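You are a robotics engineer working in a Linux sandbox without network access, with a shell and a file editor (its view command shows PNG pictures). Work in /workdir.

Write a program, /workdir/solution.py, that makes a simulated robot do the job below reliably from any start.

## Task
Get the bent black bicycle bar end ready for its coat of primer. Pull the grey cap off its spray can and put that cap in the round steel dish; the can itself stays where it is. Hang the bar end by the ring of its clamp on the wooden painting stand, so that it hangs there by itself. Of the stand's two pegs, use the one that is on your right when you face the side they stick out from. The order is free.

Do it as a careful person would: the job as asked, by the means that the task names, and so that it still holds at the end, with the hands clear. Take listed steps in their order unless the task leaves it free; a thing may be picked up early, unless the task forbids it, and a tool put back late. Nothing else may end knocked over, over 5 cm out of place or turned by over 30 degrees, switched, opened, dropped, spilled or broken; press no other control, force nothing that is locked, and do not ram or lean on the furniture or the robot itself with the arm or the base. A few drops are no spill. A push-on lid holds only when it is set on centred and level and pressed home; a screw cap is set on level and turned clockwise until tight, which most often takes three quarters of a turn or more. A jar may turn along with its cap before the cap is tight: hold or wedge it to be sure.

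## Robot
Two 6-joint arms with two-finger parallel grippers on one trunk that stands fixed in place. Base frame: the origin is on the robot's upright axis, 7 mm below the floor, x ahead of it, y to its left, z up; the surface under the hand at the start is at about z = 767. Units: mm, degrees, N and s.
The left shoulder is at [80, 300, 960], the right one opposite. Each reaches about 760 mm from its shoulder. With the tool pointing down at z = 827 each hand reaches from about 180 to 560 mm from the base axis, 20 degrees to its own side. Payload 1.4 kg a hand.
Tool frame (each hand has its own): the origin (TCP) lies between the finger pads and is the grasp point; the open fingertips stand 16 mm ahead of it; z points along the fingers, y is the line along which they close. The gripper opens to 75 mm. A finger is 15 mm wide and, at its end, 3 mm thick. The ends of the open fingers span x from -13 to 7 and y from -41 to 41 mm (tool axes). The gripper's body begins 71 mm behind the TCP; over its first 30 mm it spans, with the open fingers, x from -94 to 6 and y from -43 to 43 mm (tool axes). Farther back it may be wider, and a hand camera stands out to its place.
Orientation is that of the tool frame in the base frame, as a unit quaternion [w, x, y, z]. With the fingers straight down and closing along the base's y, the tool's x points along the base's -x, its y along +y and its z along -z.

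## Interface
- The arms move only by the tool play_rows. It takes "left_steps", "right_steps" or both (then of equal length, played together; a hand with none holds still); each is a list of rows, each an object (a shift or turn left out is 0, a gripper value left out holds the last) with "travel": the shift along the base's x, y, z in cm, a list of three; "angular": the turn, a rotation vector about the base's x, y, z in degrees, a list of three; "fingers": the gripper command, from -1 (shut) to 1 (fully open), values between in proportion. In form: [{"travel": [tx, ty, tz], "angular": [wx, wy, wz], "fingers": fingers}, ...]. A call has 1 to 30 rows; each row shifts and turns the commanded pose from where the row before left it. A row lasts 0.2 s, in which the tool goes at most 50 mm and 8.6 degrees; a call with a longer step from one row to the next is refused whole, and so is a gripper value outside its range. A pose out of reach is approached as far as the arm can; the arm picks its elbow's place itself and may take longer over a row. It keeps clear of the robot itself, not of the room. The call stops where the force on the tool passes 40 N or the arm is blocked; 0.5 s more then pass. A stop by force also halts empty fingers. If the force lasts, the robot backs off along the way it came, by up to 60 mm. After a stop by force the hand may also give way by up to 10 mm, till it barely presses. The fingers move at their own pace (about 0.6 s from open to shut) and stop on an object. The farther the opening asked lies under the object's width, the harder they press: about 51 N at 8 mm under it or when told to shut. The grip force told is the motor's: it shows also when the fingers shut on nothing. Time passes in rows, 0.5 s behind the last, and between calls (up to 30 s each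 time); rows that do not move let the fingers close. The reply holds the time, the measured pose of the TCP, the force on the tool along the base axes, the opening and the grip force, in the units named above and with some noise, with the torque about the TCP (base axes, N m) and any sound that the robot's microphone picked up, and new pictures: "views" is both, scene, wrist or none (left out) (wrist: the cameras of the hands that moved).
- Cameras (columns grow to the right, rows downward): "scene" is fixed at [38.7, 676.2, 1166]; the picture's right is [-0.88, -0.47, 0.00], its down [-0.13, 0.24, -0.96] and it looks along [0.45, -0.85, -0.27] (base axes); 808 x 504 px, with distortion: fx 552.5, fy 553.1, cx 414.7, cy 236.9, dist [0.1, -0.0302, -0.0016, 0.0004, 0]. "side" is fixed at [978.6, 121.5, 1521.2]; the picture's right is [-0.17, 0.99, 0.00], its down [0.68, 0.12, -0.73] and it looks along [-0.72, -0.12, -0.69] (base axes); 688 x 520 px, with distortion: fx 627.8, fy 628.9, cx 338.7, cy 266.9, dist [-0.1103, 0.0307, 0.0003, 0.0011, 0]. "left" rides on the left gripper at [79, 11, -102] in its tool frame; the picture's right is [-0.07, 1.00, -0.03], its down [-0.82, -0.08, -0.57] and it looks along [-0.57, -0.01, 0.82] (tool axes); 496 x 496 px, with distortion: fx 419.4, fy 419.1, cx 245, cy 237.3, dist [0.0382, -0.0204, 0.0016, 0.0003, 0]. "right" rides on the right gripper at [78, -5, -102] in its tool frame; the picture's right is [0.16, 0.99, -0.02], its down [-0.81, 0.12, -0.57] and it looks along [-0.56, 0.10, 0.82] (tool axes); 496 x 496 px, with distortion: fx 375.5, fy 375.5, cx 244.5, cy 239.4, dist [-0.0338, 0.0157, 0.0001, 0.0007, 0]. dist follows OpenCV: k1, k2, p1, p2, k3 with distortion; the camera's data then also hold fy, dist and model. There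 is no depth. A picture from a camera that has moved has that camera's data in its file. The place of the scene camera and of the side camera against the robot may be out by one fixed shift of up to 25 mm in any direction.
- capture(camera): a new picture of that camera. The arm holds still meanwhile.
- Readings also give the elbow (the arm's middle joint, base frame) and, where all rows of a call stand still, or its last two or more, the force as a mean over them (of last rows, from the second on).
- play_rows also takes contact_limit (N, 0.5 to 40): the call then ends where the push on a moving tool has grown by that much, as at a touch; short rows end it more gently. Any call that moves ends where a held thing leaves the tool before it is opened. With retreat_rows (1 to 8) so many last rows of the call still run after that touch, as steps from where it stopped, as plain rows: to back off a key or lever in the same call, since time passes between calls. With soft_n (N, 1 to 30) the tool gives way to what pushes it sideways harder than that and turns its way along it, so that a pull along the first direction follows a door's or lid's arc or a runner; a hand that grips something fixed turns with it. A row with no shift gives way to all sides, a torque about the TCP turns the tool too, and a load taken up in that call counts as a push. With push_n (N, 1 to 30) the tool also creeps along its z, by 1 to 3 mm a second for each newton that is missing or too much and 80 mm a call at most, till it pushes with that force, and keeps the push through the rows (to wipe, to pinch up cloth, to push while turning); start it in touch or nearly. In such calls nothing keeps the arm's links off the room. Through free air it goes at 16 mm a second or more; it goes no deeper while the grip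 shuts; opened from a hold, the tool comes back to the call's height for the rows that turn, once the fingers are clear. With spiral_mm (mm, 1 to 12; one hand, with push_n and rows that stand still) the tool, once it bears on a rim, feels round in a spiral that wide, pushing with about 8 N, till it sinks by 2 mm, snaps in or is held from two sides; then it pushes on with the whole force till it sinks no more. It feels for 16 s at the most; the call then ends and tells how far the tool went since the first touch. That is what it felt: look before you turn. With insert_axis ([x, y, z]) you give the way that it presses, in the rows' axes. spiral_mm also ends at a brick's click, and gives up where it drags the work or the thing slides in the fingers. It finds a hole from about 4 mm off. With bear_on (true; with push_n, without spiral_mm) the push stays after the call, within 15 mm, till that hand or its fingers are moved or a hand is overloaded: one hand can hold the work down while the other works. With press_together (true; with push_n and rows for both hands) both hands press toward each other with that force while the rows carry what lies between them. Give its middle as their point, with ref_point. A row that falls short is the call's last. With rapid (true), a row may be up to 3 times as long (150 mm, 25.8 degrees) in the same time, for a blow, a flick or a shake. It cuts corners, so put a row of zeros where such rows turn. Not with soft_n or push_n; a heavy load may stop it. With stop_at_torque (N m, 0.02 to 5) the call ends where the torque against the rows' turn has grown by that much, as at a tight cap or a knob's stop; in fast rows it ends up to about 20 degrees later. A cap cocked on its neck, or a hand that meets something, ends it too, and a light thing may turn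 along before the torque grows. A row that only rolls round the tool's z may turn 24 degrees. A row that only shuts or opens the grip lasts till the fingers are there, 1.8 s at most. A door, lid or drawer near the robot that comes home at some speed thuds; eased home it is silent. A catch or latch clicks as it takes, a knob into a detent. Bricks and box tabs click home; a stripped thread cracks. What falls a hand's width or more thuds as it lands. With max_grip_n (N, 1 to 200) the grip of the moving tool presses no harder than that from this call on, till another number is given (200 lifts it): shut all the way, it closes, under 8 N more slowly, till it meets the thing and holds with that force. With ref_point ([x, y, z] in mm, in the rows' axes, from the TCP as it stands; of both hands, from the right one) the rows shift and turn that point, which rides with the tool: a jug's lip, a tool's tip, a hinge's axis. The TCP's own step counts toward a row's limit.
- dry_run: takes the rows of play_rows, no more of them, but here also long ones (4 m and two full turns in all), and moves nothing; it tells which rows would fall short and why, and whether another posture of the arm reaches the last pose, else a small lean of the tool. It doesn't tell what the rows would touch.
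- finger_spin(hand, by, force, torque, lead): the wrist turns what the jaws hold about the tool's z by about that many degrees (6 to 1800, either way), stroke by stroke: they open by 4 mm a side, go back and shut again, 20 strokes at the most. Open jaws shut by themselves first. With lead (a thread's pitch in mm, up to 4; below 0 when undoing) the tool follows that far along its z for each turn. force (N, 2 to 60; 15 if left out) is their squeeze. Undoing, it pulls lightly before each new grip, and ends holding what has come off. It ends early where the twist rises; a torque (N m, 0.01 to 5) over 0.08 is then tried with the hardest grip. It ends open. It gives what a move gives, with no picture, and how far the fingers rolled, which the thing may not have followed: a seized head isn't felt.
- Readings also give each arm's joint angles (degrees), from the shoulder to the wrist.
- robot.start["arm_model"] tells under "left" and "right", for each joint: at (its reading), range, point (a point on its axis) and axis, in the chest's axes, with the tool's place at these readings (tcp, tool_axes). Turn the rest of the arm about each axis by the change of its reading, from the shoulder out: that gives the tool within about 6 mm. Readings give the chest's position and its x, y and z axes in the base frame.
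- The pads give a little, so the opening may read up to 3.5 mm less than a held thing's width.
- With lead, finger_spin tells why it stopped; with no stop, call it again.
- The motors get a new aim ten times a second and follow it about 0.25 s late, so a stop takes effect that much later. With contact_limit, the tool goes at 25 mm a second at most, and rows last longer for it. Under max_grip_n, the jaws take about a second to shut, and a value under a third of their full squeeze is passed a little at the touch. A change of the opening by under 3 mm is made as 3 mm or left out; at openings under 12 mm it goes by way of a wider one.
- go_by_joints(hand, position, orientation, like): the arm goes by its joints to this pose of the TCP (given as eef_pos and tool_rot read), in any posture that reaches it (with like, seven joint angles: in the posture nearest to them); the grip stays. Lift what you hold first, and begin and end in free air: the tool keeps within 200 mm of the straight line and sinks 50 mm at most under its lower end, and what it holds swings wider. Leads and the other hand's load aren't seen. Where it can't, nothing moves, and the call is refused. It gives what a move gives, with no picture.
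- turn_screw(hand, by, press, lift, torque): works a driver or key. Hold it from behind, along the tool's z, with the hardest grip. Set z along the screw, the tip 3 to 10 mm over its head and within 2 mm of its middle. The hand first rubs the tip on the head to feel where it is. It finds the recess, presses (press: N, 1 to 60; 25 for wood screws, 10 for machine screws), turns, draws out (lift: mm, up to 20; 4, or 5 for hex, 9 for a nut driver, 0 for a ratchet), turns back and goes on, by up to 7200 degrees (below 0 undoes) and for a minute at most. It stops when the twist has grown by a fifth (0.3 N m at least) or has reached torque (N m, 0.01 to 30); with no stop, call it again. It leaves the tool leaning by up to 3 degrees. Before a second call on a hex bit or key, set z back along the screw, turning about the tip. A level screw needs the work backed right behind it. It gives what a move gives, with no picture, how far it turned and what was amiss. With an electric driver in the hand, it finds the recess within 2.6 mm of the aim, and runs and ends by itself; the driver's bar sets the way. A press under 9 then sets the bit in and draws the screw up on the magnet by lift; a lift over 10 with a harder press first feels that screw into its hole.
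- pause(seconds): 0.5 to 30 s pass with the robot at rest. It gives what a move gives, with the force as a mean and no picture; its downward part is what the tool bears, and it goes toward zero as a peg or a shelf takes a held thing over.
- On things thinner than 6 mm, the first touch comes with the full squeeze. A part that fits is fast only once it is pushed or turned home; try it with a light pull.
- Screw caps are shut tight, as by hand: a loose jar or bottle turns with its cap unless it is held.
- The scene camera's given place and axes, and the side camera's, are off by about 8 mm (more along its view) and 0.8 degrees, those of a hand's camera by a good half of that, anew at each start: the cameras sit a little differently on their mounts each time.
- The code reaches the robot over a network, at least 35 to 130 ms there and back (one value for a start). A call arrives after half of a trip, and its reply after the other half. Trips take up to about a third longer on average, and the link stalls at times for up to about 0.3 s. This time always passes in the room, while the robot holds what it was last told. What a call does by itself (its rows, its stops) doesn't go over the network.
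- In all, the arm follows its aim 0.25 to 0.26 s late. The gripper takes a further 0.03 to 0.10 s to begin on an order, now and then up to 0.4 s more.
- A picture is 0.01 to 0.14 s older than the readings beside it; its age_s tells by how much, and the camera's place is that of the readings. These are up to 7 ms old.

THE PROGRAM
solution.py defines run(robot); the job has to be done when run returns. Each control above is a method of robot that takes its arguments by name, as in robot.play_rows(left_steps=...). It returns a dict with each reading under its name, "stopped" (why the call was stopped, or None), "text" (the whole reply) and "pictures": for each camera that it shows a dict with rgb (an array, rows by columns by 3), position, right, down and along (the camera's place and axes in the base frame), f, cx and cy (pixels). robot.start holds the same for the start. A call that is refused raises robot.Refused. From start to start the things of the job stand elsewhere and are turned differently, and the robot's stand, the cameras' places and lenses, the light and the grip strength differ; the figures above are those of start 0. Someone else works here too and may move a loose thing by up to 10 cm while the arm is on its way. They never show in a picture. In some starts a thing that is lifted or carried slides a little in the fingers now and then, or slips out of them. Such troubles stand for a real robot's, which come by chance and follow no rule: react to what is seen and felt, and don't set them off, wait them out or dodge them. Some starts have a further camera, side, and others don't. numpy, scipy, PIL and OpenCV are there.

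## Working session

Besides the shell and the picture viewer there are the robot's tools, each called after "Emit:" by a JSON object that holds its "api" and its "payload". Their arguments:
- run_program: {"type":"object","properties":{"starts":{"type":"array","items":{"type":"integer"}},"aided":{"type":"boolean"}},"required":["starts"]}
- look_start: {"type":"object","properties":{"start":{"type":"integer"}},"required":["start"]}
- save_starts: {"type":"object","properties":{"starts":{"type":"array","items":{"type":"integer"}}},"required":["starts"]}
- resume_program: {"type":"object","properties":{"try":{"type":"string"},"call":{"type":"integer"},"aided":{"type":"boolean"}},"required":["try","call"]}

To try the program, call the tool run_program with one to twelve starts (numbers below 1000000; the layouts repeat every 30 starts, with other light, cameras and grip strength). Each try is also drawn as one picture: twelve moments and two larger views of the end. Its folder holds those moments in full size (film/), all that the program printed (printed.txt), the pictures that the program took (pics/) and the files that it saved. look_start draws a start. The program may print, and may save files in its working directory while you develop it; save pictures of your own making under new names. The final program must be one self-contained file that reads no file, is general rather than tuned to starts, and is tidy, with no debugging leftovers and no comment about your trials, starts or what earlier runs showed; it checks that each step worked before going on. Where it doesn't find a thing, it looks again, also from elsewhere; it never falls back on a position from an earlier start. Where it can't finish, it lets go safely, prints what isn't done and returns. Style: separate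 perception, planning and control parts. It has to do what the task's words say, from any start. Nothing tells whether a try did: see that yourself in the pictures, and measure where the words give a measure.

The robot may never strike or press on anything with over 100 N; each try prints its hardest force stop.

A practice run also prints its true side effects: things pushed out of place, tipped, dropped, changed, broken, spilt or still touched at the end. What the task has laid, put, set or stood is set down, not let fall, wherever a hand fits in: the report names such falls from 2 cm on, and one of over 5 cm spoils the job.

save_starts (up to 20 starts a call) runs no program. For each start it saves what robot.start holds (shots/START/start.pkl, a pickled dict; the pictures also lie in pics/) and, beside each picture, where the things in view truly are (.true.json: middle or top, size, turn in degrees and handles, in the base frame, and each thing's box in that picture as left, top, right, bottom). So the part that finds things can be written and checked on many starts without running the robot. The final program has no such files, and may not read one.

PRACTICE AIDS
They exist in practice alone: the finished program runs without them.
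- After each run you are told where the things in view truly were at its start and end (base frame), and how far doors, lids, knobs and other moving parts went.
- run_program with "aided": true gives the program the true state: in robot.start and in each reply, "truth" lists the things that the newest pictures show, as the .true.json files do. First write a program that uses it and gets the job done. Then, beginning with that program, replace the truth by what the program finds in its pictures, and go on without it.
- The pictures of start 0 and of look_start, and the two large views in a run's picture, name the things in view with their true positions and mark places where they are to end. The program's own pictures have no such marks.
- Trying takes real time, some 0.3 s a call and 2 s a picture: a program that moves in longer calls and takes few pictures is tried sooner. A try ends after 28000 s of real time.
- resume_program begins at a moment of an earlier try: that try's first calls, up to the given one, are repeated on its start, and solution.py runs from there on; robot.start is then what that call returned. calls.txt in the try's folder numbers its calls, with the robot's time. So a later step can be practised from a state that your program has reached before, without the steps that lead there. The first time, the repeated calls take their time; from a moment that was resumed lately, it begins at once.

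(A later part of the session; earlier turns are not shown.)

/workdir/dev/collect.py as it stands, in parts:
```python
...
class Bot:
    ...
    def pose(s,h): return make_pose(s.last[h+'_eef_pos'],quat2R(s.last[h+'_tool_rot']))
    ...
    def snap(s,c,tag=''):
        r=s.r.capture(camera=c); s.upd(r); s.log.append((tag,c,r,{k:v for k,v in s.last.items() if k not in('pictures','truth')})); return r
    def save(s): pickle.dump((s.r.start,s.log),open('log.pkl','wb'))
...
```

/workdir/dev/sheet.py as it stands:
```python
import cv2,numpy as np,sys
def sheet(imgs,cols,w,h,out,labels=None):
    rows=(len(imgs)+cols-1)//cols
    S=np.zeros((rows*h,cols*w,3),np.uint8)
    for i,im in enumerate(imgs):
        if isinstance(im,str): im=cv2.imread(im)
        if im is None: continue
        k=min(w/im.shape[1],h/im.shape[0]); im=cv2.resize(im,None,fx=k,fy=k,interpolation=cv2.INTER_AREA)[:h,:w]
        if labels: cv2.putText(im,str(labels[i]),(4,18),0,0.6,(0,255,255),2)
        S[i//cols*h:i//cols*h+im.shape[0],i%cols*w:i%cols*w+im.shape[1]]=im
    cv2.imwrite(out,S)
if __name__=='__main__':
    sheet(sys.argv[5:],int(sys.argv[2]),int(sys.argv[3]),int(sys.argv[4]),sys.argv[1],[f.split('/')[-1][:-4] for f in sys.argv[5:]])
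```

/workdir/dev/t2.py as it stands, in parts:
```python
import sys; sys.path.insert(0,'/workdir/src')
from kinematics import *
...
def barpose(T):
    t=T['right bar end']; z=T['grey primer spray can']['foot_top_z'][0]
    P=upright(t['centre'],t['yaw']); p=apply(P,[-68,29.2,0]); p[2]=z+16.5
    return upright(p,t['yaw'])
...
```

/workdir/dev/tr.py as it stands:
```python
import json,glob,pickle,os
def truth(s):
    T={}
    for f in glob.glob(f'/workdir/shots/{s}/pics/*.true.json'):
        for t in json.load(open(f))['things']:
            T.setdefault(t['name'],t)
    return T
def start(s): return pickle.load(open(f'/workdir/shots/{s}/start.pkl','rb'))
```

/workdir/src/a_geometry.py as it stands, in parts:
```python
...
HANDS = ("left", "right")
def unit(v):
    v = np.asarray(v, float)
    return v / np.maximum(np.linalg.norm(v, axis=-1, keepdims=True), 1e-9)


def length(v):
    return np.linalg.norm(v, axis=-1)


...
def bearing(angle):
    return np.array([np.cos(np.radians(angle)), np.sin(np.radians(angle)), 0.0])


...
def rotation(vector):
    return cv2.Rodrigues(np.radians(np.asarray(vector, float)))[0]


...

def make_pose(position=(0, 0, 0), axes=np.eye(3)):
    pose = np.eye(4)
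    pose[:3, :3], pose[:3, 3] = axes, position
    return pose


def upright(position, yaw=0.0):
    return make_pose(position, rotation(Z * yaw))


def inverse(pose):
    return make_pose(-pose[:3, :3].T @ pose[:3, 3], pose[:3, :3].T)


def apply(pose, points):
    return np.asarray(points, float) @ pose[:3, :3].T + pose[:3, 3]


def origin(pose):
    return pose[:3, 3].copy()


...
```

Emit:
{"api": "run_program", "payload": {"starts": [11,4,28,17], "aided": true}}

```text
start 11: the program ran to its end; ended at 53 s after 56 calls; force stops 0; side effects: none; picture: runs/004_start11/film.png
truly, at the start (base frame, mm): grey primer spray can middle [391.0, -39.0, 851.0], turned 134.0 degrees; grey primer can cap middle [391.0, -39.0, 942.0], turned 134.0 degrees; steel parts dish middle [388.0, -205.0, 783.0], turned -1.0 degrees; right bar end middle [454.0, 318.0, 778.0], turned -174.0 degrees; right dowel top [630.0, 24.0, 1024.0], turned -155.0 degrees; bar of polishing compound middle [459.0, -394.0, 776.0], turned -84.0 degrees; hex key middle [376.0, -389.0, 766.0], turned -75.0 degrees; pinch bolt middle [546.0, 299.0, 784.0], turned -174.0 degrees; gloss blue spray can middle [536.0, 472.0, 851.0], turned -137.0 degrees; gloss blue can cap middle [536.0, 472.0, 942.0], turned -137.0 degrees; sanding block middle [433.0, -532.0, 778.0], turned -124.0 degrees; polishing mop middle [606.0, -149.0, 787.0], turned -103.0 degrees; gloss red spray can middle [516.0, 565.0, 851.0], turned -44.0 degrees; gloss red can cap middle [516.0, 565.0, 942.0], turned -44.0 degrees; blue rag middle [734.0, 359.0, 764.0], its own corners [[646.0, 419.0, 764.0], [674.0, 272.0, 764.0], [821.0, 301.0, 764.0], [793.0, 446.0, 764.0]], 100% lying open; masking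 tape middle [443.0, -692.0, 775.0], turned -105.0 degrees
truly, at the end (base frame, mm): grey primer spray can middle [391.0, -39.0, 851.0], turned 134.0 degrees; grey primer can cap middle [391.0, -39.0, 942.0], turned 134.0 degrees; steel parts dish middle [388.0, -205.0, 783.0], turned -1.0 degrees; right bar end middle [454.0, 318.0, 778.0], turned -174.0 degrees; right dowel top [630.0, 24.0, 1024.0], turned -155.0 degrees; gloss blue can cap middle [536.0, 472.0, 942.0], turned -137.0 degrees; pinch bolt middle [546.0, 299.0, 784.0], turned -174.0 degrees; gloss blue spray can middle [536.0, 472.0, 851.0], turned -137.0 degrees; gloss red can cap middle [516.0, 565.0, 942.0], turned -44.0 degrees; gloss red spray can middle [516.0, 565.0, 851.0], turned -44.0 degrees; hex key middle [376.0, -389.0, 766.0], turned -75.0 degrees; bar of polishing compound middle [459.0, -394.0, 776.0], turned -84.0 degrees; sanding block middle [433.0, -532.0, 778.0], turned -124.0 degrees; blue rag middle [734.0, 359.0, 764.0], its own corners [[646.0, 419.0, 764.0], [674.0, 272.0, 764.0], [821.0, 301.0, 764.0], [793.0, 446.0, 764.0]], 100% lying open; polishing mop middle [606.0, -149.0, 787.0], turned -103.0 degrees; painting stand middle [693.0, 54.0, 908.0], turned -155.0 degrees
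3, 9.7, 0.0, 75.1, 52.2, 104.7, 15.1] None
left cmd [ 380.  250. 1100.] err [-0.8 -0.4  0. ] [ 0.  -0.1  0.5] F [-2.4, -1.0, -4.0] w 74.9 0.1 [3.2, 3.4, 0.0, 74.2, 80.5, 68.8, -42.3] None
left cmd [ 350.  330. 1060.] err [-0.9 -1.9 -1.5] [-0.   0.4 -0.5] F [0.1, -0.2, -0.9] w 74.9 0.1 [-5.9, -2.0, 0.0, 88.2, 74.2, 87.8, -6.0] None
right cmd [ 300. -330. 1045.] err [4.5 0.6 1.1] [-0.2 -0.4  0.4] F [2.2, 0.6, 1.1] w 74.9 0.0 [-6.9, -5.6, 0.0, 93.8, 79.3, 90.6, 2.6] None
right cmd [ 300. -200. 1045.] err [-0.7 -1.5  0. ] [ 0.1  0.1 -0.4] F [-2.4, -2.1, -2.0] w 74.9 0.1 [22.1, -2.5, 0.0, 91.2, 79.3, 90.3, 2.6] None
right cmd [ 280.  -90. 1045.] err [-1.7 -0.2 -1.2] [ 0.2 -0.2  0.1] F [-3.1, -2.7, -2.9] w 74.9 0.0 [43.7, 6.9, 0.0, 81.7, 79.2, 90.7, 3.6] None
right cmd [ 420. -150. 1045.] err [-1.7  1.1  1.6] [ 0.2 -0.6  0.6] F [-5.6, -3.0, -3.1] w 74.9 0.0 [22.9, 22.4, 0.0, 61.8, 78.3, 90.8, 2.1] None
right cmd [ 400. -130. 1100.] err [ 0.6  0.1 -4. ] [-0.1  0.7  0.4] F [-1.7, -2.7, -3.6] w 74.9 0.0 [29.7, 14.3, 0.0, 62.8, 76.8, 103.9, 26.0] None
right cmd [ 330. -170. 1100.] err [ 1.1  1.6 -0.1] [-0.1 -0.3 -0.2] F [2.0, 1.6, 2.8] w 74.9 0.1 [26.2, -1.6, 0.0, 78.9, 77.4, 90.8, 1.2] None
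right cmd [ 400. -200. 1130.] err [ 1.3 -0.8 -0.6] [-0.2  0.6 -0.5] F [2.2, 0.7, 3.9] w 74.9 0.2 [12.0, -5.1, 0.0, 83.0, 59.2, 77.7, -12.6] None
right cmd [ 450. -100. 1100.] err [-3.1 -2.1  1.5] [-0.  -0.2  0.6] F [-3.7, -2.8, -3.3] w 74.9 0.1 [31.1, 9.4, 0.0, 75.1, 52.2, 104.5, 14.8] None
right cmd [ 380. -250. 1100.] err [-1.2  0.   1.2] [-0.2 -0.2 -0.4] F [-1.2, 0.7, -0.6] w 74.9 0.0 [3.2, 3.5, 0.0, 73.8, 80.8, 68.9, -42.4] None
right cmd [ 350. -330. 1060.] err [0.3 0.2 1.9] [ 0.1 -0.1  0.9] F [1.0, -0.1, 0.7] w 74.9 0.1 [-6.3, -1.9, 0.0, 87.4, 74.5, 87.4, -6.7] None
left cmd [397.7 315.4 943.7] err [-1.3  1.7 -0.1] [-0.2 -0.1 -0.2] F [-5.0, 0.4, -2.0] w 74.9 0.1 [-2.9, 24.3, 0.0, 83.2, 72.4, 89.8, -0.5] None
left cmd [442.3 321.7 903.1] err [-0.1  0.9  1.2] [-0.3 -0.6  0.5] F [-4.4, 0.5, -0.9] w 74.9 0.0 [-0.3, 45.8, 0.0, 60.2, 83.0, 92.6, -17.1] None
left cmd [437.9 330.3 872.3] err [-0.4  0.6 -3.8] [0.5 0.8 0.2] F [4.5, -0.4, 0.2] w 74.9 0.1 [-0.4, 35.4, 0.0, 83.9, 61.6, 90.4, -37.6] None
left cmd [434.7 332.8 851.4] err [-0.7  0.1 -2.9] [0.3 0.9 0. ] F [2.3, -0.4, -0.9] w 74.9 0.0 [-3.4, 28.9, 0.0, 97.7, 46.7, 83.8, -40.4] None
left cmd [397.7 315.4 943.7] err [-1.2 -0.1 -5.1] [-0.4  0.8 -0.3] F [1.3, 0.3, -1.8] w 74.9 0.1 [-2.7, 25.3, 0.0, 83.1, 72.4, 89.7, -0.4] None

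start 4: the program ran to its end; ended at 47 s after 54 calls; force stops 0; side effects: none; picture: runs/004_start4/film.png
truly, at the start (base frame, mm): grey primer spray can middle [478.0, -42.0, 843.0], turned 70.0 degrees; grey primer can cap middle [478.0, -42.0, 934.0], turned 70.0 degrees; steel parts dish middle [394.0, -269.0, 775.0], turned 5.0 degrees; right bar end middle [498.0, 260.0, 770.0], turned 173.0 degrees; right dowel top [638.0, -47.0, 1016.0], turned -165.0 degrees; bar of polishing compound middle [389.0, -435.0, 768.0], turned -94.0 degrees; polishing mop middle [541.0, -255.0, 778.0], turned -33.0 degrees; gloss blue spray can middle [583.0, 381.0, 843.0], turned -108.0 degrees; gloss blue can cap middle [583.0, 381.0, 934.0], turned -108.0 degrees; hex key middle [305.0, -428.0, 758.0], turned -80.0 degrees; pinch bolt middle [584.0, 220.0, 776.0], turned 173.0 degrees; gloss red spray can middle [585.0, 503.0, 843.0], turned -38.0 degrees; gloss red can cap middle [585.0, 503.0, 934.0], turned -38.0 degrees; sanding block middle [367.0, -620.0, 770.0], turned -129.0 degrees; blue rag middle [765.0, 259.0, 756.0], its own corners [[687.0, 330.0, 756.0], [693.0, 181.0, 756.0], [842.0, 188.0, 756.0], [836.0, 336.0, 756.0]], 100% lying open; painting stand middle [706.0, -28.0, 900.0], turned -165.0 degrees
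truly, at the end (base frame, mm): grey primer spray can middle [478.0, -42.0, 843.0], turned 70.0 degrees; grey primer can cap middle [478.0, -42.0, 934.0], turned 70.0 degrees; steel parts dish middle [394.0, -269.0, 775.0], turned 5.0 degrees; right bar end middle [498.0, 260.0, 770.0], turned 173.0 degrees; right dowel top [638.0, -47.0, 1016.0], turned -165.0 degrees; gloss blue can cap middle [583.0, 381.0, 934.0], turned -108.0 degrees; gloss blue spray can middle [583.0, 381.0, 843.0], turned -108.0 degrees; pinch bolt middle [584.0, 220.0, 776.0], turned 173.0 degrees; gloss red can cap middle [585.0, 503.0, 934.0], turned -38.0 degrees; gloss red spray can middle [585.0, 503.0, 843.0], turned -38.0 degrees; bar of polishing compound middle [389.0, -435.0, 768.0], turned -94.0 degrees; hex key middle [305.0, -428.0, 758.0], turned -80.0 degrees; polishing mop middle [541.0, -255.0, 778.0], turned -33.0 degrees; blue rag middle [765.0, 259.0, 756.0], its own corners [[687.0, 330.0, 756.0], [693.0, 181.0, 756.0], [842.0, 188.0, 756.0], [836.0, 336.0, 756.0]], 100% lying open; sanding block middle [367.0, -620.0, 770.0], turned -129.0 degrees; painting stand middle [706.0, -28.0, 900.0], turned -165.0 degrees
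truly, parts that move: table vice screw turns from -634 (shut) to 2336 (open) degrees: 0 at the start, 0 to 0 on the way, 0 at the end
] err [-0.9  0.5  2.8] [-0.2 -0.3 -0.1] F [-3.7, 3.3, -4.5] w 74.9 0.1 [31.2, 10.1, 0.0, 74.0, 52.6, 104.7, 15.2] None
left cmd [ 380.  250. 1100.] err [0.  0.1 1. ] [ 0.  -0.4  0.4] F [-3.1, -0.8, -3.5] w 74.9 0.0 [3.1, 3.5, 0.0, 73.9, 80.6, 68.8, -42.5] None
left cmd [ 350.  330. 1060.] err [ 0.1 -1.8  0.8] [-0.2  0.1 -0.6] F [1.7, -0.2, 1.8] w 74.9 0.1 [-6.0, -1.8, 0.0, 87.6, 74.5, 87.5, -6.2] None
right cmd [ 300. -330. 1045.] err [4.  1.5 0.4] [ 0.  -0.3  0.5] F [2.7, 0.2, 1.8] w 74.9 0.1 [-6.9, -5.7, 0.0, 94.1, 79.3, 90.4, 2.6] None
right cmd [ 300. -200. 1045.] err [-2.1 -1.2 -0.4] [ 0.1  0.2 -0.2] F [-3.0, -1.4, -2.6] w 74.9 0.1 [22.4, -2.6, 0.0, 91.4, 79.4, 90.4, 2.5] None
right cmd [ 280.  -90. 1045.] err [-1.3 -0.6 -0.6] [ 0.2 -0.   0. ] F [-2.5, -3.3, -3.6] w 74.9 0.1 [43.6, 7.0, 0.0, 81.5, 79.4, 90.7, 3.5] None
right cmd [ 420. -150. 1045.] err [-0.8  0.   1.3] [-0.  -0.3  0. ] F [-5.0, -2.8, -3.1] w 74.9 0.1 [22.7, 22.9, 0.0, 61.0, 78.9, 90.8, 2.5] None
right cmd [ 400. -130. 1100.] err [ 2.3  0.4 -6.3] [-0.3  0.9 -0.1] F [1.2, 1.3, -1.7] w 74.9 0.1 [29.8, 14.7, 0.0, 62.7, 76.9, 104.2, 26.5] None
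right cmd [ 330. -170. 1100.] err [2.6 2.4 0.1] [-0.1 -0.3 -0.2] F [3.6, 3.5, 5.2] w 74.9 0.2 [26.1, -1.3, 0.0, 78.7, 77.3, 90.7, 1.1] None
right cmd [ 400. -200. 1130.] err [ 0.5 -0.8 -1.2] [ 0.   0.5 -0.1] F [2.7, 0.8, 2.5] w 74.9 0.1 [11.9, -5.5, 0.0, 83.6, 58.8, 77.3, -12.9] None
right cmd [ 450. -100. 1100.] err [-1.2 -1.9  0.8] [ 0.  -0.1  0.2] F [-4.6, -2.8, -5.5] w 74.9 0.1 [31.1, 9.9, 0.0, 74.6, 52.3, 104.6, 15.1] None
right cmd [ 380. -250. 1100.] err [-1.4  0.4  0. ] [ 0.2 -0.3 -0.4] F [-3.1, -0.1, -3.9] w 74.9 0.1 [3.0, 3.2, 0.0, 74.4, 80.4, 68.5, -42.4] None
right cmd [ 350. -330. 1060.] err [-0.3  1.2  1.1] [0.1 0.1 0.6] F [2.2, 0.1, 2.2] w 74.9 0.1 [-6.1, -1.9, 0.0, 87.6, 74.5, 87.5, -6.3] None
left cmd [441.9 265.1 935.7] err [-1.5  0.5  3.9] [-0.3 -0.8  0.2] F [-0.6, 0.7, -0.3] w 74.9 0.0 [5.1, 34.7, 0.0, 68.3, 76.2, 89.8, 0.0] None
UNREACHABLE left [486.9065959  265.22442121 895.13353857] -13.678755756942678
left cmd [483.7 274.4 864.3] err [-0.3  0.5  6.5] [-0.2 -0.9  0.6] F [-1.9, -0.1, 1.4] w 74.9 0.0 [7.0, 44.5, 0.0, 67.6, 67.0, 89.9, -37.7] None
left cmd [480.8 277.3 843.4] err [-0.5 -0.5 -2.5] [0.4 0.5 0.3] F [6.1, -1.3, -0.4] w 74.9 0.0 [4.6, 38.8, 0.0, 83.5, 50.6, 83.9, -40.0] None
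left cmd [441.9 265.1 935.7] err [-1.7  0.1 -3.4] [-0.3  0.7 -0.5] F [-1.5, -0.1, -1.5] w 74.9 0.0 [5.1, 36.3, 0.0, 67.7, 76.7, 89.6, -0.6] None

start 28: the program ran to its end; ended at 50 s after 56 calls; force stops 0; side effects: none; picture: runs/004_start28/film.png
truly, at the start (base frame, mm): grey primer spray can middle [448.0, 12.0, 848.0], turned -58.0 degrees; grey primer can cap middle [448.0, 12.0, 940.0], turned -58.0 degrees; steel parts dish middle [356.0, -257.0, 782.0], turned 72.0 degrees; right bar end middle [447.0, 257.0, 775.0], turned -175.0 degrees; right dowel top [607.0, -41.0, 1021.0], turned -159.0 degrees; gloss blue spray can middle [511.0, 400.0, 848.0], turned -57.0 degrees; gloss blue can cap middle [511.0, 400.0, 940.0], turned -57.0 degrees; bar of polishing compound middle [416.0, -441.0, 773.0], turned -86.0 degrees; pinch bolt middle [539.0, 236.0, 781.0], turned -175.0 degrees; hex key middle [337.0, -455.0, 763.0], turned -76.0 degrees; polishing mop middle [579.0, -344.0, 784.0], turned -49.0 degrees; gloss red spray can middle [518.0, 522.0, 848.0], turned -27.0 degrees; gloss red can cap middle [518.0, 522.0, 940.0], turned -27.0 degrees; sanding block middle [384.0, -606.0, 776.0], turned -89.0 degrees; blue rag middle [724.0, 280.0, 762.0], its own corners [[639.0, 344.0, 762.0], [660.0, 196.0, 762.0], [808.0, 217.0, 762.0], [788.0, 363.0, 762.0]], 100% lying open; painting stand middle [672.0, -16.0, 906.0], turned -159.0 degrees
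truly, at the end (base frame, mm): grey primer spray can middle [448.0, 12.0, 848.0], turned -58.0 degrees; grey primer can cap middle [448.0, 12.0, 940.0], turned -58.0 degrees; steel parts dish middle [356.0, -257.0, 782.0], turned 72.0 degrees; right bar end middle [447.0, 257.0, 775.0], turned -175.0 degrees; right dowel top [607.0, -41.0, 1021.0], turned -159.0 degrees; gloss blue can cap middle [511.0, 400.0, 940.0], turned -57.0 degrees; gloss blue spray can middle [511.0, 400.0, 848.0], turned -57.0 degrees; pinch bolt middle [539.0, 236.0, 781.0], turned -175.0 degrees; gloss red can cap middle [518.0, 522.0, 940.0], turned -27.0 degrees; gloss red spray can middle [518.0, 522.0, 848.0], turned -27.0 degrees; bar of polishing compound middle [416.0, -441.0, 773.0], turned -86.0 degrees; hex key middle [337.0, -455.0, 763.0], turned -76.0 degrees; polishing mop middle [579.0, -344.0, 784.0], turned -49.0 degrees; blue rag middle [724.0, 280.0, 762.0], its own corners [[639.0, 344.0, 762.0], [660.0, 196.0, 762.0], [808.0, 217.0, 762.0], [788.0, 363.0, 762.0]], 100% lying open; sanding block middle [384.0, -606.0, 776.0], turned -89.0 degrees; painting stand middle [672.0, -16.0, 906.0], turned -159.0 degrees
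truly, parts that move: table vice screw turns from -634 (shut) to 2336 (open) degrees: 0 at the start, 0 to 0 on the way, 0 at the end
 w 75.0 0.1 [31.1, 9.9, 0.0, 74.3, 52.6, 104.3, 15.1] None
left cmd [ 380.  250. 1100.] err [-0.6 -0.2  2. ] [-0.1 -0.3  0. ] F [-3.7, -1.3, -3.2] w 75.0 0.1 [3.0, 3.6, 0.0, 73.5, 81.0, 68.5, -42.8] None
left cmd [ 350.  330. 1060.] err [-0.2 -0.7 -0.3] [-0.   0.4 -0.6] F [1.5, 0.7, 1.9] w 75.0 0.1 [-6.1, -1.7, 0.0, 87.6, 74.6, 87.7, -6.3] None
right cmd [ 300. -330. 1045.] err [3.8 0.2 0. ] [-0.2 -0.2  0.4] F [2.8, 0.0, 2.3] w 75.0 0.2 [-7.0, -5.5, 0.0, 94.0, 79.3, 90.6, 2.6] None
right cmd [ 300. -200. 1045.] err [-2.3 -0.2  0.2] [ 0.   0.  -0.2] F [-3.3, -1.6, -2.0] w 75.0 0.1 [22.6, -2.8, 0.0, 91.4, 79.3, 90.5, 2.8] None
right cmd [ 280.  -90. 1045.] err [-1.  -1.4  0.2] [ 0.4 -0.2 -0.1] F [-2.4, -1.6, -3.3] w 75.0 0.1 [43.4, 6.7, 0.0, 81.6, 79.3, 90.5, 3.5] None
right cmd [ 420. -150. 1045.] err [-1.2 -0.8  2.8] [ 0.2 -0.6  0.2] F [-4.7, -2.4, -4.0] w 75.0 0.0 [22.7, 22.5, 0.0, 61.3, 78.7, 90.8, 2.4] None
right cmd [ 400. -130. 1100.] err [ 1.4 -0.4 -3.7] [-0.   0.7  0.1] F [1.5, -1.0, 0.6] w 75.0 0.1 [29.6, 14.3, 0.0, 62.7, 76.9, 103.9, 26.3] None
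right cmd [ 330. -170. 1100.] err [2.9 2.1 0.1] [ 0.1 -0.3 -0.3] F [1.5, 1.1, 1.4] w 75.0 0.1 [26.0, -1.3, 0.0, 78.6, 77.3, 90.6, 1.1] None
right cmd [ 400. -200. 1130.] err [ 0.   0.3 -1.9] [-0.2  0.5 -0.4] F [1.6, 1.3, 1.3] w 75.0 0.1 [12.3, -5.6, 0.0, 83.9, 58.6, 78.0, -12.5] None
right cmd [ 450. -100. 1100.] err [-0.9 -2.   1.1] [-0.1 -0.1  0.1] F [-3.9, -3.5, -3.7] w 75.0 0.1 [31.1, 10.0, 0.0, 74.4, 52.5, 104.8, 15.0] None
right cmd [ 380. -250. 1100.] err [-0.8  0.4  1.4] [ 0.  -0.7 -0.1] F [-3.4, 0.7, -3.5] w 75.0 0.0 [3.2, 3.2, 0.0, 74.2, 80.4, 68.8, -42.5] None
right cmd [ 350. -330. 1060.] err [0.6 1.6 0.8] [0.2 0.1 0.7] F [2.0, 0.1, 2.0] w 75.0 0.1 [-6.0, -1.7, 0.0, 87.5, 74.5, 87.6, -6.2] None
left cmd [391.  263.3 940.7] err [-2.2  1.5  2. ] [-0.2 -0.2 -0.1] F [-5.0, 0.9, -0.4] w 75.0 0.1 [6.1, 22.8, 0.0, 85.6, 71.4, 89.8, -0.3] None
left cmd [436.  262.4 900.1] err [-0.7  0.5  3. ] [-0.3 -0.6  0.5] F [-6.0, 1.8, -1.7] w 75.0 0.0 [8.8, 44.0, 0.0, 63.6, 81.3, 92.7, -16.9] None
left cmd [433.  271.7 869.3] err [-0.9 -0.5 -3.5] [0.5 0.8 0.2] F [5.2, -2.0, 0.3] w 75.0 0.1 [8.6, 34.4, 0.0, 86.0, 60.5, 90.4, -37.5] None
left cmd [430.2 274.6 848.4] err [-1.1 -0.3 -3.1] [0.5 0.7 0.2] F [4.5, 0.0, -0.6] w 75.0 0.2 [5.6, 28.1, 0.0, 99.8, 45.3, 83.9, -40.2] None
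left cmd [391.  263.3 940.7] err [-1.2 -0.2 -4.9] [-0.3  0.8 -0.2] F [0.9, 0.5, -1.0] w 75.0 0.0 [6.2, 24.2, 0.0, 85.3, 71.3, 89.6, -0.2] None

start 17: the program ran to its end; ended at 47 s after 54 calls; force stops 0; side effects: none; picture: runs/004_start17/film.png
truly, at the start (base frame, mm): grey primer spray can middle [461.0, -34.0, 850.0], turned 37.0 degrees; grey primer can cap middle [461.0, -34.0, 941.0], turned 37.0 degrees; steel parts dish middle [449.0, -240.0, 783.0], turned 61.0 degrees; right bar end middle [515.0, 251.0, 776.0], turned 174.0 degrees; right dowel top [671.0, -61.0, 1022.0], turned -157.0 degrees; polishing mop middle [563.0, -328.0, 785.0], turned -121.0 degrees; bar of polishing compound middle [451.0, -467.0, 775.0], turned -90.0 degrees; gloss blue spray can middle [594.0, 379.0, 850.0], turned -33.0 degrees; gloss blue can cap middle [594.0, 379.0, 941.0], turned -33.0 degrees; hex key middle [355.0, -497.0, 765.0], turned -73.0 degrees; pinch bolt middle [602.0, 213.0, 783.0], turned 174.0 degrees; gloss red spray can middle [596.0, 507.0, 850.0], turned -67.0 degrees; gloss red can cap middle [596.0, 507.0, 941.0], turned -67.0 degrees; sanding block middle [508.0, -587.0, 777.0], turned -121.0 degrees; blue rag middle [790.0, 264.0, 763.0], its own corners [[708.0, 330.0, 763.0], [724.0, 182.0, 763.0], [872.0, 198.0, 763.0], [856.0, 345.0, 763.0]], 100% lying open; painting stand middle [736.0, -33.0, 907.0], turned -157.0 degrees
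truly, at the end (base frame, mm): grey primer spray can middle [461.0, -34.0, 850.0], turned 37.0 degrees; grey primer can cap middle [461.0, -34.0, 941.0], turned 37.0 degrees; steel parts dish middle [449.0, -240.0, 783.0], turned 61.0 degrees; right bar end middle [515.0, 251.0, 776.0], turned 174.0 degrees; right dowel top [671.0, -61.0, 1022.0], turned -157.0 degrees; gloss blue can cap middle [594.0, 379.0, 941.0], turned -33.0 degrees; gloss blue spray can middle [594.0, 379.0, 850.0], turned -33.0 degrees; pinch bolt middle [602.0, 213.0, 783.0], turned 174.0 degrees; gloss red can cap middle [596.0, 507.0, 941.0], turned -67.0 degrees; gloss red spray can middle [596.0, 507.0, 850.0], turned -67.0 degrees; bar of polishing compound middle [451.0, -467.0, 775.0], turned -90.0 degrees; hex key middle [355.0, -497.0, 765.0], turned -73.0 degrees; polishing mop middle [563.0, -328.0, 785.0], turned -121.0 degrees; blue rag middle [790.0, 264.0, 763.0], its own corners [[708.0, 330.0, 763.0], [724.0, 182.0, 763.0], [872.0, 198.0, 763.0], [856.0, 345.0, 763.0]], 100% lying open; sanding block middle [508.0, -587.0, 777.0], turned -121.0 degrees; painting stand middle [736.0, -33.0, 907.0], turned -157.0 degrees
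0. 1100.] err [-1.4  0.   1.6] [-0.3 -0.1 -0.4] F [-3.7, 3.4, -3.9] w 75.0 0.1 [31.2, 9.9, 0.0, 74.4, 52.3, 104.4, 15.1] None
left cmd [ 380.  250. 1100.] err [-0.4 -0.5  0.3] [-0.  -0.4  0.5] F [-0.4, -0.1, -1.1] w 75.0 0.1 [3.2, 3.3, 0.0, 74.3, 80.2, 68.7, -42.2] None
left cmd [ 350.  330. 1060.] err [-0.4 -1.5 -1.6] [-0.1  0.7 -0.4] F [0.5, 0.9, -0.3] w 75.0 0.1 [-5.9, -1.7, 0.0, 87.9, 74.5, 87.9, -5.8] None
right cmd [ 300. -330. 1045.] err [3.5 1.2 0.2] [-0.  -0.3  0.3] F [2.7, 0.2, 2.6] w 75.0 0.1 [-6.8, -5.7, 0.0, 94.2, 79.3, 90.6, 2.8] None
right cmd [ 300. -200. 1045.] err [-2.4 -0.8 -1. ] [-0.   0.2 -0.2] F [-2.5, -0.2, -1.0] w 75.0 0.1 [22.6, -2.6, 0.0, 91.6, 79.3, 90.6, 2.8] None
right cmd [ 280.  -90. 1045.] err [-0.7 -1.2  0. ] [ 0.1 -0.1 -0.1] F [-3.0, -3.1, -2.7] w 75.0 0.0 [43.5, 7.1, 0.0, 81.3, 79.6, 90.7, 3.5] None
right cmd [ 420. -150. 1045.] err [-0.5  1.2  2.3] [ 0.1 -0.3  0.2] F [-9.2, -2.8, -6.0] w 75.0 0.0 [22.9, 23.2, 0.0, 60.4, 79.2, 90.9, 2.6] None
right cmd [ 400. -130. 1100.] err [ 2.1  0.2 -2.5] [-0.1  0.6  0.3] F [4.0, 2.1, 1.9] w 75.0 0.0 [29.7, 14.7, 0.0, 61.9, 77.4, 104.0, 26.1] None
right cmd [ 330. -170. 1100.] err [ 2.8  1.2 -0.7] [-0.2 -0.1 -0.2] F [-0.6, 0.9, -1.4] w 75.0 0.1 [25.9, -1.1, 0.0, 78.5, 77.5, 90.6, 0.9] None
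right cmd [ 400. -200. 1130.] err [-0.1 -0.4 -0.1] [-0.2  0.5 -0.3] F [2.8, 0.4, 3.3] w 75.0 0.0 [12.2, -5.5, 0.0, 83.3, 59.1, 77.8, -12.7] None
right cmd [ 450. -100. 1100.] err [-3.1 -1.8  0.2] [-0.2  0.1  0.3] F [-2.7, -1.6, -2.4] w 75.0 0.1 [31.3, 9.7, 0.0, 74.9, 52.5, 104.7, 15.1] None
right cmd [ 380. -250. 1100.] err [-0.5  1.1  0.7] [-0.1 -0.3 -0.5] F [-1.4, 1.4, -2.2] w 75.0 0.1 [3.4, 3.6, 0.0, 73.9, 80.5, 68.9, -42.1] None
right cmd [ 350. -330. 1060.] err [ 0.1  2.2 -0.3] [0.1 0.4 0.8] F [-0.6, 0.7, 0.3] w 75.0 0.0 [-5.9, -1.7, 0.0, 87.7, 74.5, 87.7, -6.3] None
left cmd [459.  257.  941.7] err [-0.5  0.8  1.6] [-0.3 -0.4 -0.2] F [-5.4, 0.5, -1.0] w 75.0 0.0 [6.0, 40.5, 0.0, 58.0, 81.0, 89.8, -0.3] None
UNREACHABLE left [503.99037577 256.39873743 901.13353857] -90.0
left cmd [501.  265.6 870.3] err [0.5 0.3 6.9] [-0.2 -0.8  0.6] F [-4.4, 0.1, 0.1] w 75.0 0.0 [7.8, 49.7, 0.0, 56.9, 72.6, 89.8, -37.7] None
left cmd [498.1 268.6 849.4] err [-1.2 -0.6 -3.9] [ 0.3  0.5 -0.1] F [11.1, -0.6, -1.3] w 75.0 0.1 [5.5, 42.3, 0.0, 76.3, 54.3, 83.7, -40.3] None
left cmd [459.  257.  941.7] err [-0.5 -0.6  0.1] [-0.2 -0.2 -0.4] F [-2.4, 0.1, -0.6] w 75.0 0.1 [6.2, 40.9, 0.0, 57.7, 81.2, 89.8, -0.3] None
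```

```bash
cd /workdir
cd src && cat > b_solids.py <<'E'
from a_geometry import *


def slab_span(start, ray, half):
    """The stretch of the rays start + t * ray over which a coordinate stays within +-half."""
    ray = np.where(np.abs(ray) < 1e-9, 1e-9, ray)
    first, second = (-half - start) / ray, (half - start) / ray
    return np.minimum(first, second), np.maximum(first, second)


def spaced(extent, spacing):
    """Evenly spaced stations on a stretch that is centred on zero."""
    count = max(1, int(round(extent / spacing)))
    return ((np.arange(count) + 0.5) / count - 0.5) * extent


class Box:
    """A box between two corners. Its methods work in its own frame, which is at pose."""

    def __init__(self, low, high):
        self.pose = make_pose(np.add(low, high) / 2)
        self.half = np.subtract(high, low) / 2

    def distance(self, points):
        beyond = np.abs(points) - self.half
        return length(np.maximum(beyond, 0)) + np.minimum(beyond.max(axis=-1), 0)

    def hides(self, eye, points, grow):
        enter, leave = slab_span(eye, points - eye, self.half + grow)
        return np.maximum(enter.max(axis=1), 0) < np.minimum(leave.min(axis=1), 1)

    def edges(self, eye, spacing):
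        points, tangents = [np.empty((0, 3))], [np.empty((0, 3))]
        for axis, signs in itertools.product(range(3), itertools.product((-1, 1), repeat=2)):
            corner = np.insert(np.array(signs, float), axis, 0.0)
            if (eye * corner > self.half).any():
                direction = np.eye(3)[axis]
                stations = spaced(2 * self.half[axis], spacing)
                points.append(corner * self.half + np.outer(stations, direction))
                tangents.append(np.tile(direction, (len(stations), 1)))
        return np.vstack(points), np.vstack(tangents)


class Rod:
    """A cylinder between two points; rims tells where along it (0 to 1) a circle shows."""

    def __init__(self, start, end, radius, rims=(0, 1)):
        axis = unit(np.subtract(end, start))
        across = unit(np.cross(axis, Y if abs(axis[1]) < 0.9 else X))
        axes = np.column_stack([across, np.cross(axis, across), axis])
        self.pose = make_pose(np.add(start, end) / 2, axes)
        self.half, self.radius, self.rims = length(np.subtract(end, start)) / 2, radius, rims

    def distance(self, points):
        radial, axial = length(points[..., :2]) - self.radius, np.abs(points[..., 2]) - self.half
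        return (np.hypot(np.maximum(radial, 0), np.maximum(axial, 0))
                + np.minimum(np.maximum(radial, axial), 0))

    def hides(self, eye, points, grow):
        rays = points - eye
        enter, leave = slab_span(eye[2], rays[:, 2], self.half + grow)
        square = np.maximum((rays[:, :2] ** 2).sum(axis=1), 1e-9)
        nearest = -(rays[:, :2] @ eye[:2]) / square
        chord = np.sqrt(np.maximum(
            nearest ** 2 - (eye[:2] @ eye[:2] - (self.radius + grow) ** 2) / square, 0))
        return (np.maximum(np.maximum(enter, nearest - chord), 0)
                < np.minimum(np.minimum(leave, nearest + chord), 1))

    def edges(self, eye, spacing):
        towards = unit(eye * [1, 1, 0])
        ratio = min(self.radius / max(length(eye[:2]), 1e-6), 1.0)
        stations = np.outer(spaced(2 * self.half, spacing), Z)
        aside = np.array([-towards[1], towards[0], 0]) * np.sqrt(1 - ratio ** 2)
        points = [self.radius * (towards * ratio + side * aside) + stations for side in (-1, 1)]
        tangents = [np.tile(Z, (2 * len(stations), 1))]
        angles = spaced(2 * np.pi, min(spacing / self.radius, 0.5))
        circle = np.column_stack([np.cos(angles), np.sin(angles), 0 * angles])
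        for rim in self.rims:
            points.append(circle * self.radius + Z * (2 * rim - 1) * self.half)
            tangents.append(circle[:, [1, 0, 2]] * [-1, 1, 0])
        return np.vstack(points), np.vstack(tangents)


class Shape:
    """A rigid thing made of solids, in the thing's own frame."""

    def __init__(self, *solids):
        self.solids = solids
        self.inverses = [inverse(solid.pose) for solid in solids]

    def distance(self, points):
        return np.min([solid.distance(apply(back, points))
                       for solid, back in zip(self.solids, self.inverses)], axis=0)

    def hides(self, eye, points, grow=-0.3):
        """Which of the points the shape, grown by so much, hides from the eye."""
        return np.any([solid.hides(apply(back, eye), apply(back, points), grow)
                       for solid, back in zip(self.solids, self.inverses)], axis=0)

    def edges(self, eye, spacing):
        """Points on the edges and outlines that show from the eye, with their tangents."""
        points, tangents = [], []
        for solid, back in zip(self.solids, self.inverses):
            own_points, own_tangents = solid.edges(apply(back, eye), spacing)
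            points.append(apply(solid.pose, own_points))
            tangents.append(own_tangents @ solid.pose[:3, :3].T)
        points, tangents = np.vstack(points), np.vstack(tangents)
        showing = ~self.hides(eye, points)
        return points[showing], tangents[showing]
E
cd ../dev && cat > models0.py <<'E'
import sys; sys.path.insert(0,'/workdir/src')
from b_solids import *
from tr import *
from sheet import sheet
np.set_printoptions(suppress=True,precision=1,linewidth=190)
D=dict(can_r=33.,can_top=201.,l0=20.,l1=122.,seam=156.,
 base_t=15.,bw=130.,b0=42.,b1=60.,top=290.,peg_x=70.,peg_z=254.,peg_y=0.,peg_t=9.,peg_r=6.,
 ring_r=16.5,ring_h=12.,tube_r=11.1,corner=104.,bend=50.,tail=83.,bend_r=35.,lug_x=22.,lug_r=8.,lug_h=9.,rise=0.)
def can(d): return Shape(Rod([0,0,3],[0,0,152],d['can_r'],[(d['l0']-3)/149,(d['l1']-3)/149]),Rod([0,0,d['seam']],[0,0,d['can_top']],d['can_r']-.5,[1]))
def stand(d):
    a=np.array([0,-np.cos(np.radians(d['peg_t'])),np.sin(np.radians(d['peg_t']))])
    pegs=[Rod(c-a*42,c+a*40,d['peg_r'],[1]) for c in np.array([[s*d['peg_x'],d['peg_y'],d['peg_z']] for s in(1,-1)])]
    return Shape(Box([-140,-75,0],[140,75,d['base_t']]),Box([-d['bw'],d['b0'],d['base_t']],[d['bw'],d['b1'],d['top']]),*pegs)
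def bar(d):
    b=d['bend'];R=d['bend_r'];x0=d['corner']-R*np.tan(np.radians(b/2))
    pts=[np.array([12.,0,0])]+[np.array([x0,-R,0])+R*bearing(90-a) for a in np.linspace(0,b,6)]+[np.array([d['corner'],0,d['rise']])+d['tail']*bearing(-b)]
    rods=[Rod(p,q,d['tube_r'],()) for p,q in zip(pts,pts[1:])]; rods[-1].rims=(1,)
    return Shape(Rod(-Y*d['ring_h'],Y*d['ring_h'],d['ring_r']),Rod([-d['lug_x'],0,-d['lug_h']],[-d['lug_x'],0,d['lug_h']],d['lug_r']),*rods)
def barpose(T):
    t=T['right bar end']; z=T['grey primer spray can']['foot_top_z'][0]
    P=upright(t['centre'],t['yaw']); p=apply(P,[-68,29.2,0]); p[2]=z+16.5
    return upright(p,t['yaw'])@make_pose(axes=rotation(Y*2))
def things(T,d=D):
    z=T['grey primer spray can']['foot_top_z'][0]; o=[]
    for n,t in T.items():
        if 'spray' in n: o.append((can(d),upright(t['centre'][:2]+[z])))
        if n=='painting stand': o.append((stand(d),upright(t['centre'][:2]+[z],t['yaw'])))
    o.append((bar(d),barpose(T)))
    return o
def campose(p):
    A=np.column_stack([p['right'],p['down'],p['along']]); u,s,v=np.linalg.svd(A); return make_pose(p['position'],u@v)
def proj(p,q):
    z=np.maximum(q[...,2],1); x=q[...,0]/z;y=q[...,1]/z; r=np.minimum(x*x+y*y,1.5); k1,k2,p1,p2,k3=p['dist']
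    g=1+r*(k1+r*(k2+r*k3))
    return np.stack([p['f']*(x*g+2*p1*x*y+p2*(r+2*x*x))+p['cx'],p['fy']*(y*g+p1*(r+2*y*y)+2*p2*x*y)+p['cy']],-1)
def overlay(p,C,objs,k=1):
    im=cv2.resize(np.ascontiguousarray(p['rgb'][...,::-1]),None,fx=k,fy=k,interpolation=cv2.INTER_CUBIC)
    for sh,P in objs:
        pts,_=sh.edges(apply(inverse(P),origin(C)),4)
        q=apply(inverse(C)@P,pts)
        for u in proj(p,q[q[:,2]>20]):
            if abs(u).max()<2000: cv2.circle(im,tuple(np.round(((u+.5)*k-.5)*16).astype(int)),12,(0,255,0),-1,cv2.LINE_AA,4)
    return im
def load(run):
    st,log=pickle.load(open(f'/workdir/runs/{run}/log.pkl','rb'))
    T={t['name']:t for r in [st]+[l[2] for l in log] for t in r.get('truth',[])}
    return st,log,T
if __name__=='__main__':
    st,log,T=load('004_start28'); ims=[]
    for i in [2,6,8,10,13,16,17,19,24,25,26,27]:
        tag,c,r,_=log[i]; p=r['pictures'][c]; ims.append(overlay(p,campose(p),things(T))[::-1,::-1].copy())
    sheet(ims,4,496,496,'s1.jpg')
E
python3 models0.py
```

```text
(no output)
```

View /workdir/dev/s1.jpg

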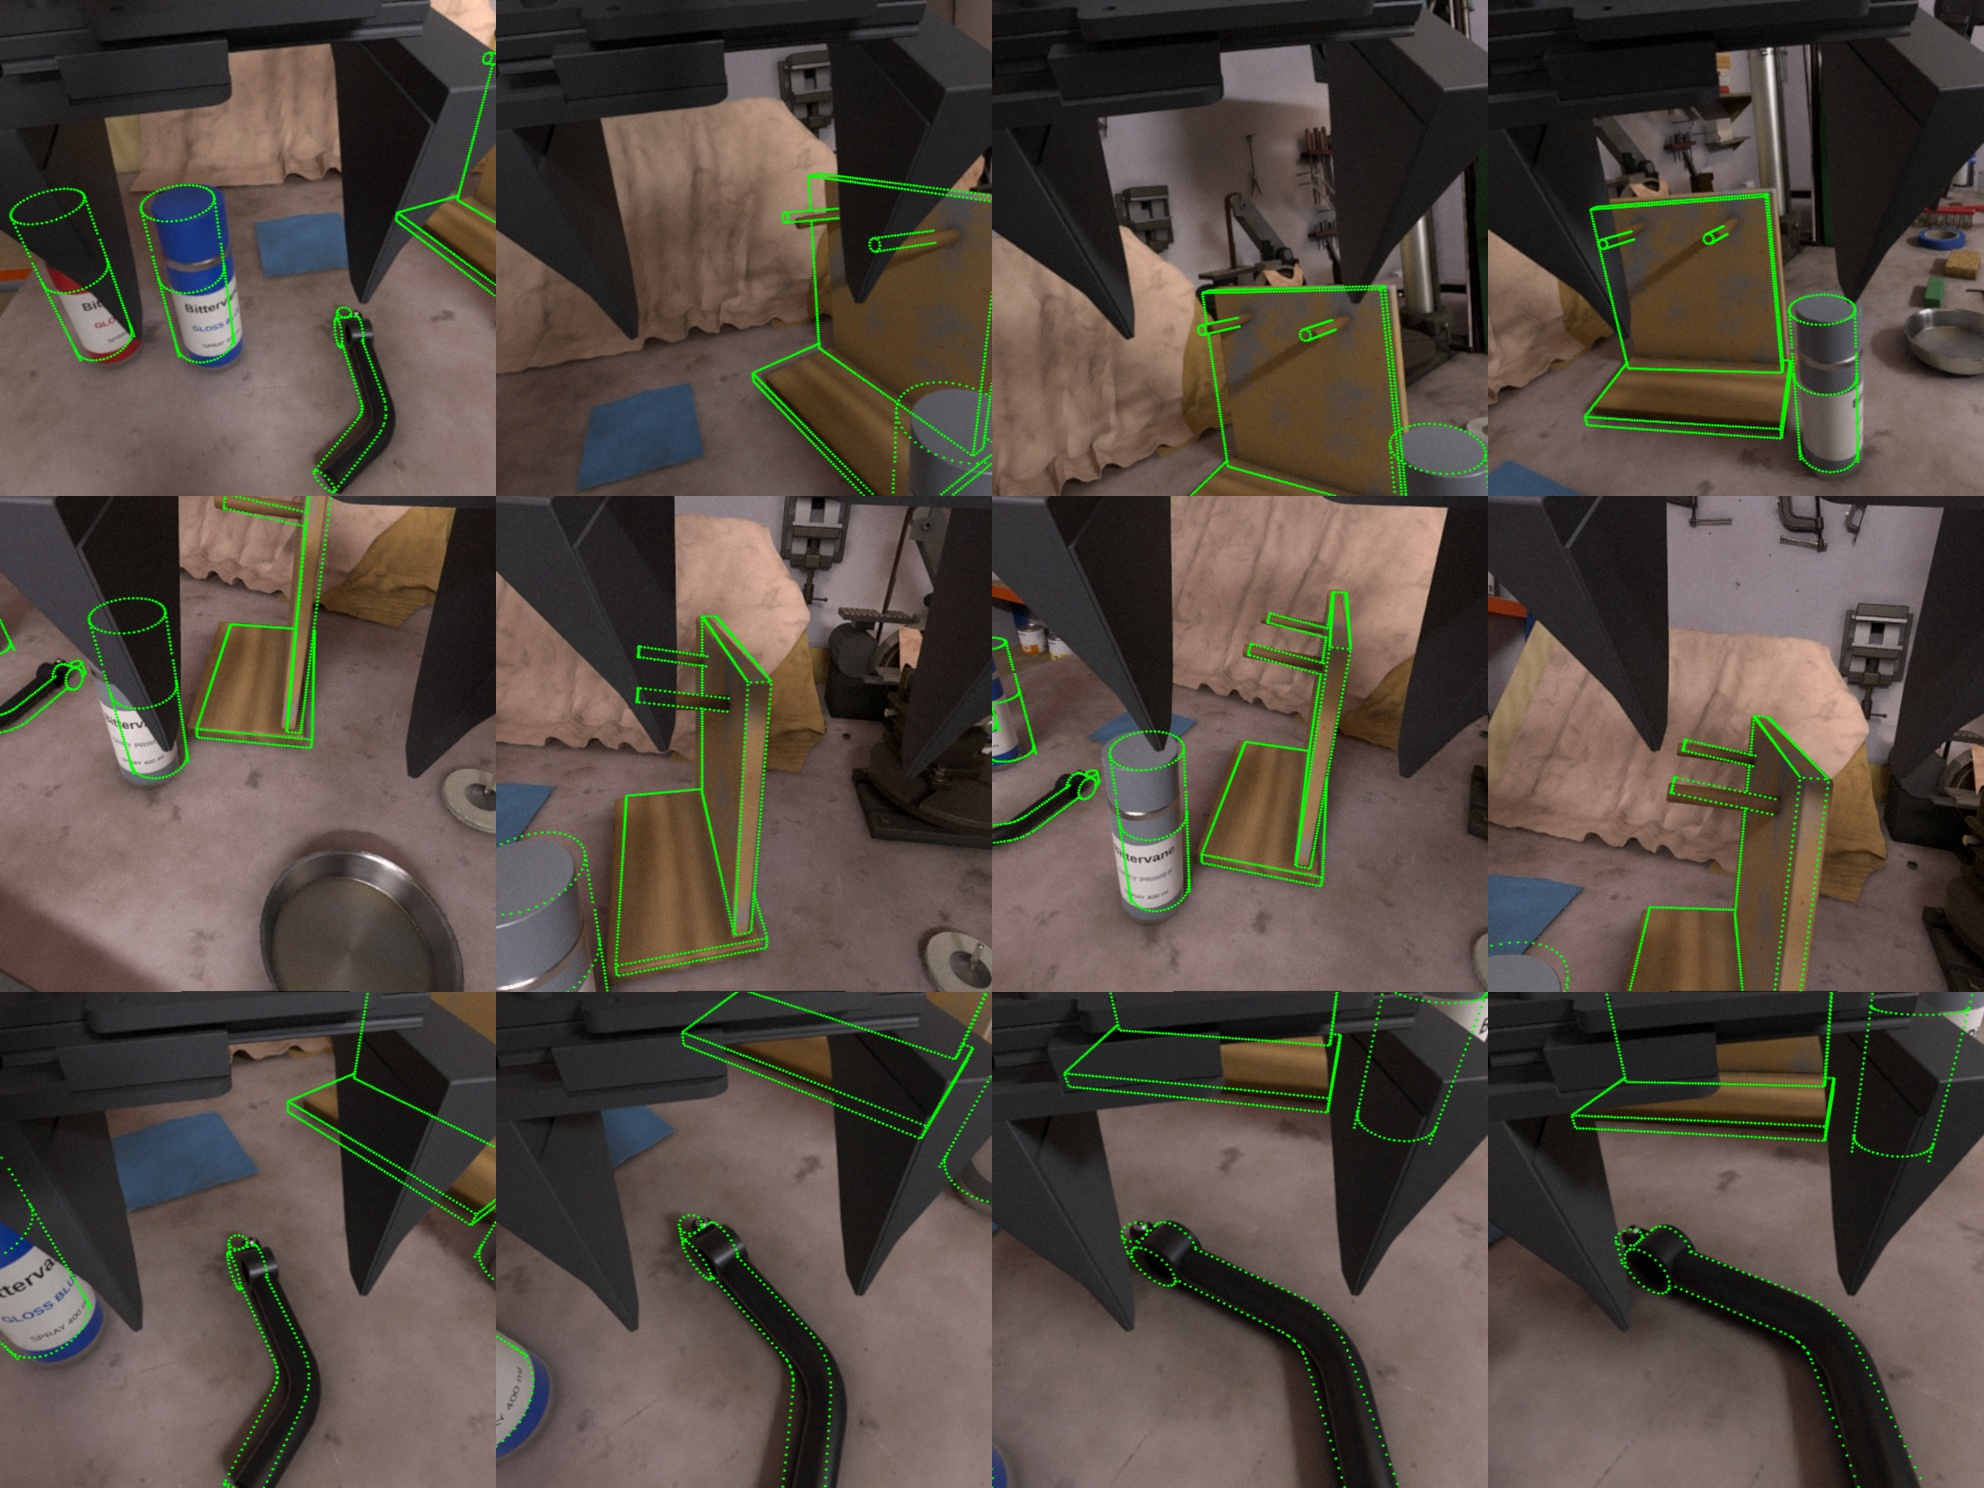

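```bash
cd /workdir/dev && cat > t3.py <<'E'
from models0 import *
def quat2R(q): return Rotation.from_quat([q[1],q[2],q[3],q[0]]).as_matrix()
k=4
def grid(a0,a1,b0,b1): return np.meshgrid(np.arange(a0,a1,1/k),np.arange(b0,b1,1/k))
planes={}
a,b=grid(-100,30,-100,30)
planes['y+']=np.stack([a,0*a+37.5,b],-1);planes['y-']=np.stack([a,0*a-37.5,b],-1)
a,b=grid(-90,90,-100,30); planes['x']=np.stack([0*a,a,b],-1)
acc={n:[] for n in planes}; M=[]
for s in range(40):
    d=start(s)
    for h in HANDS:
        p=d['pictures'][h]; Tt=make_pose(d[h+'_eef_pos'],quat2R(d[h+'_tool_rot'])); C=inverse(Tt)@campose(p)
        M.append(np.r_[origin(C),np.degrees(np.arctan2(-C[0,2],C[2,2])),np.degrees(np.arcsin(C[1,2])),np.degrees(np.arcsin(C[1,1])),p['f']])
        for n,P in planes.items():
            u=proj(p,apply(inverse(C),P)).astype('float32')
            acc[n].append(cv2.remap(p['rgb'].mean(2).astype('float32'),u[...,0],u[...,1],1,borderValue=np.nan))
M=np.array(M);print(M.mean(0),M.std(0),M.min(0),M.max(0),sep='\n')
rows=[]
for f in (lambda A:np.nanmedian(A,0),lambda A:A[6],lambda A:A[22]):
  ims=[]
  for n in planes:
    im=np.nan_to_num(f(np.array(acc[n]))); im=cv2.cvtColor((np.clip(im/130,0,1)**.7*255).astype('uint8'),cv2.COLOR_GRAY2BGR)
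    im[::40,::2]=(0,160,0); im[::2,::40]=(0,160,0); im[400]=(0,0,255); im[:,400 if n!='x' else 360]=(0,0,255); ims.append(im)
  rows.append(np.hstack(ims))
cv2.imwrite('s1.jpg',np.vstack(rows[:2]))
E
python3 t3.py 2>&1 | grep -v -i warn
```

```text
  for f in (lambda A:np.nanmedian(A,0),lambda A:A[6],lambda A:A[22]):
[  81.8   -0.6 -104.2   37.4    0.2    0.3  389.4]
[ 3.1  8.1  2.   3.   3.9  5.7 25.5]
[  75.9  -13.3 -108.3   32.5   -7.2  -10.   338.3]
[  88.    12.4 -100.5   42.4    7.1   10.5  449. ]
```

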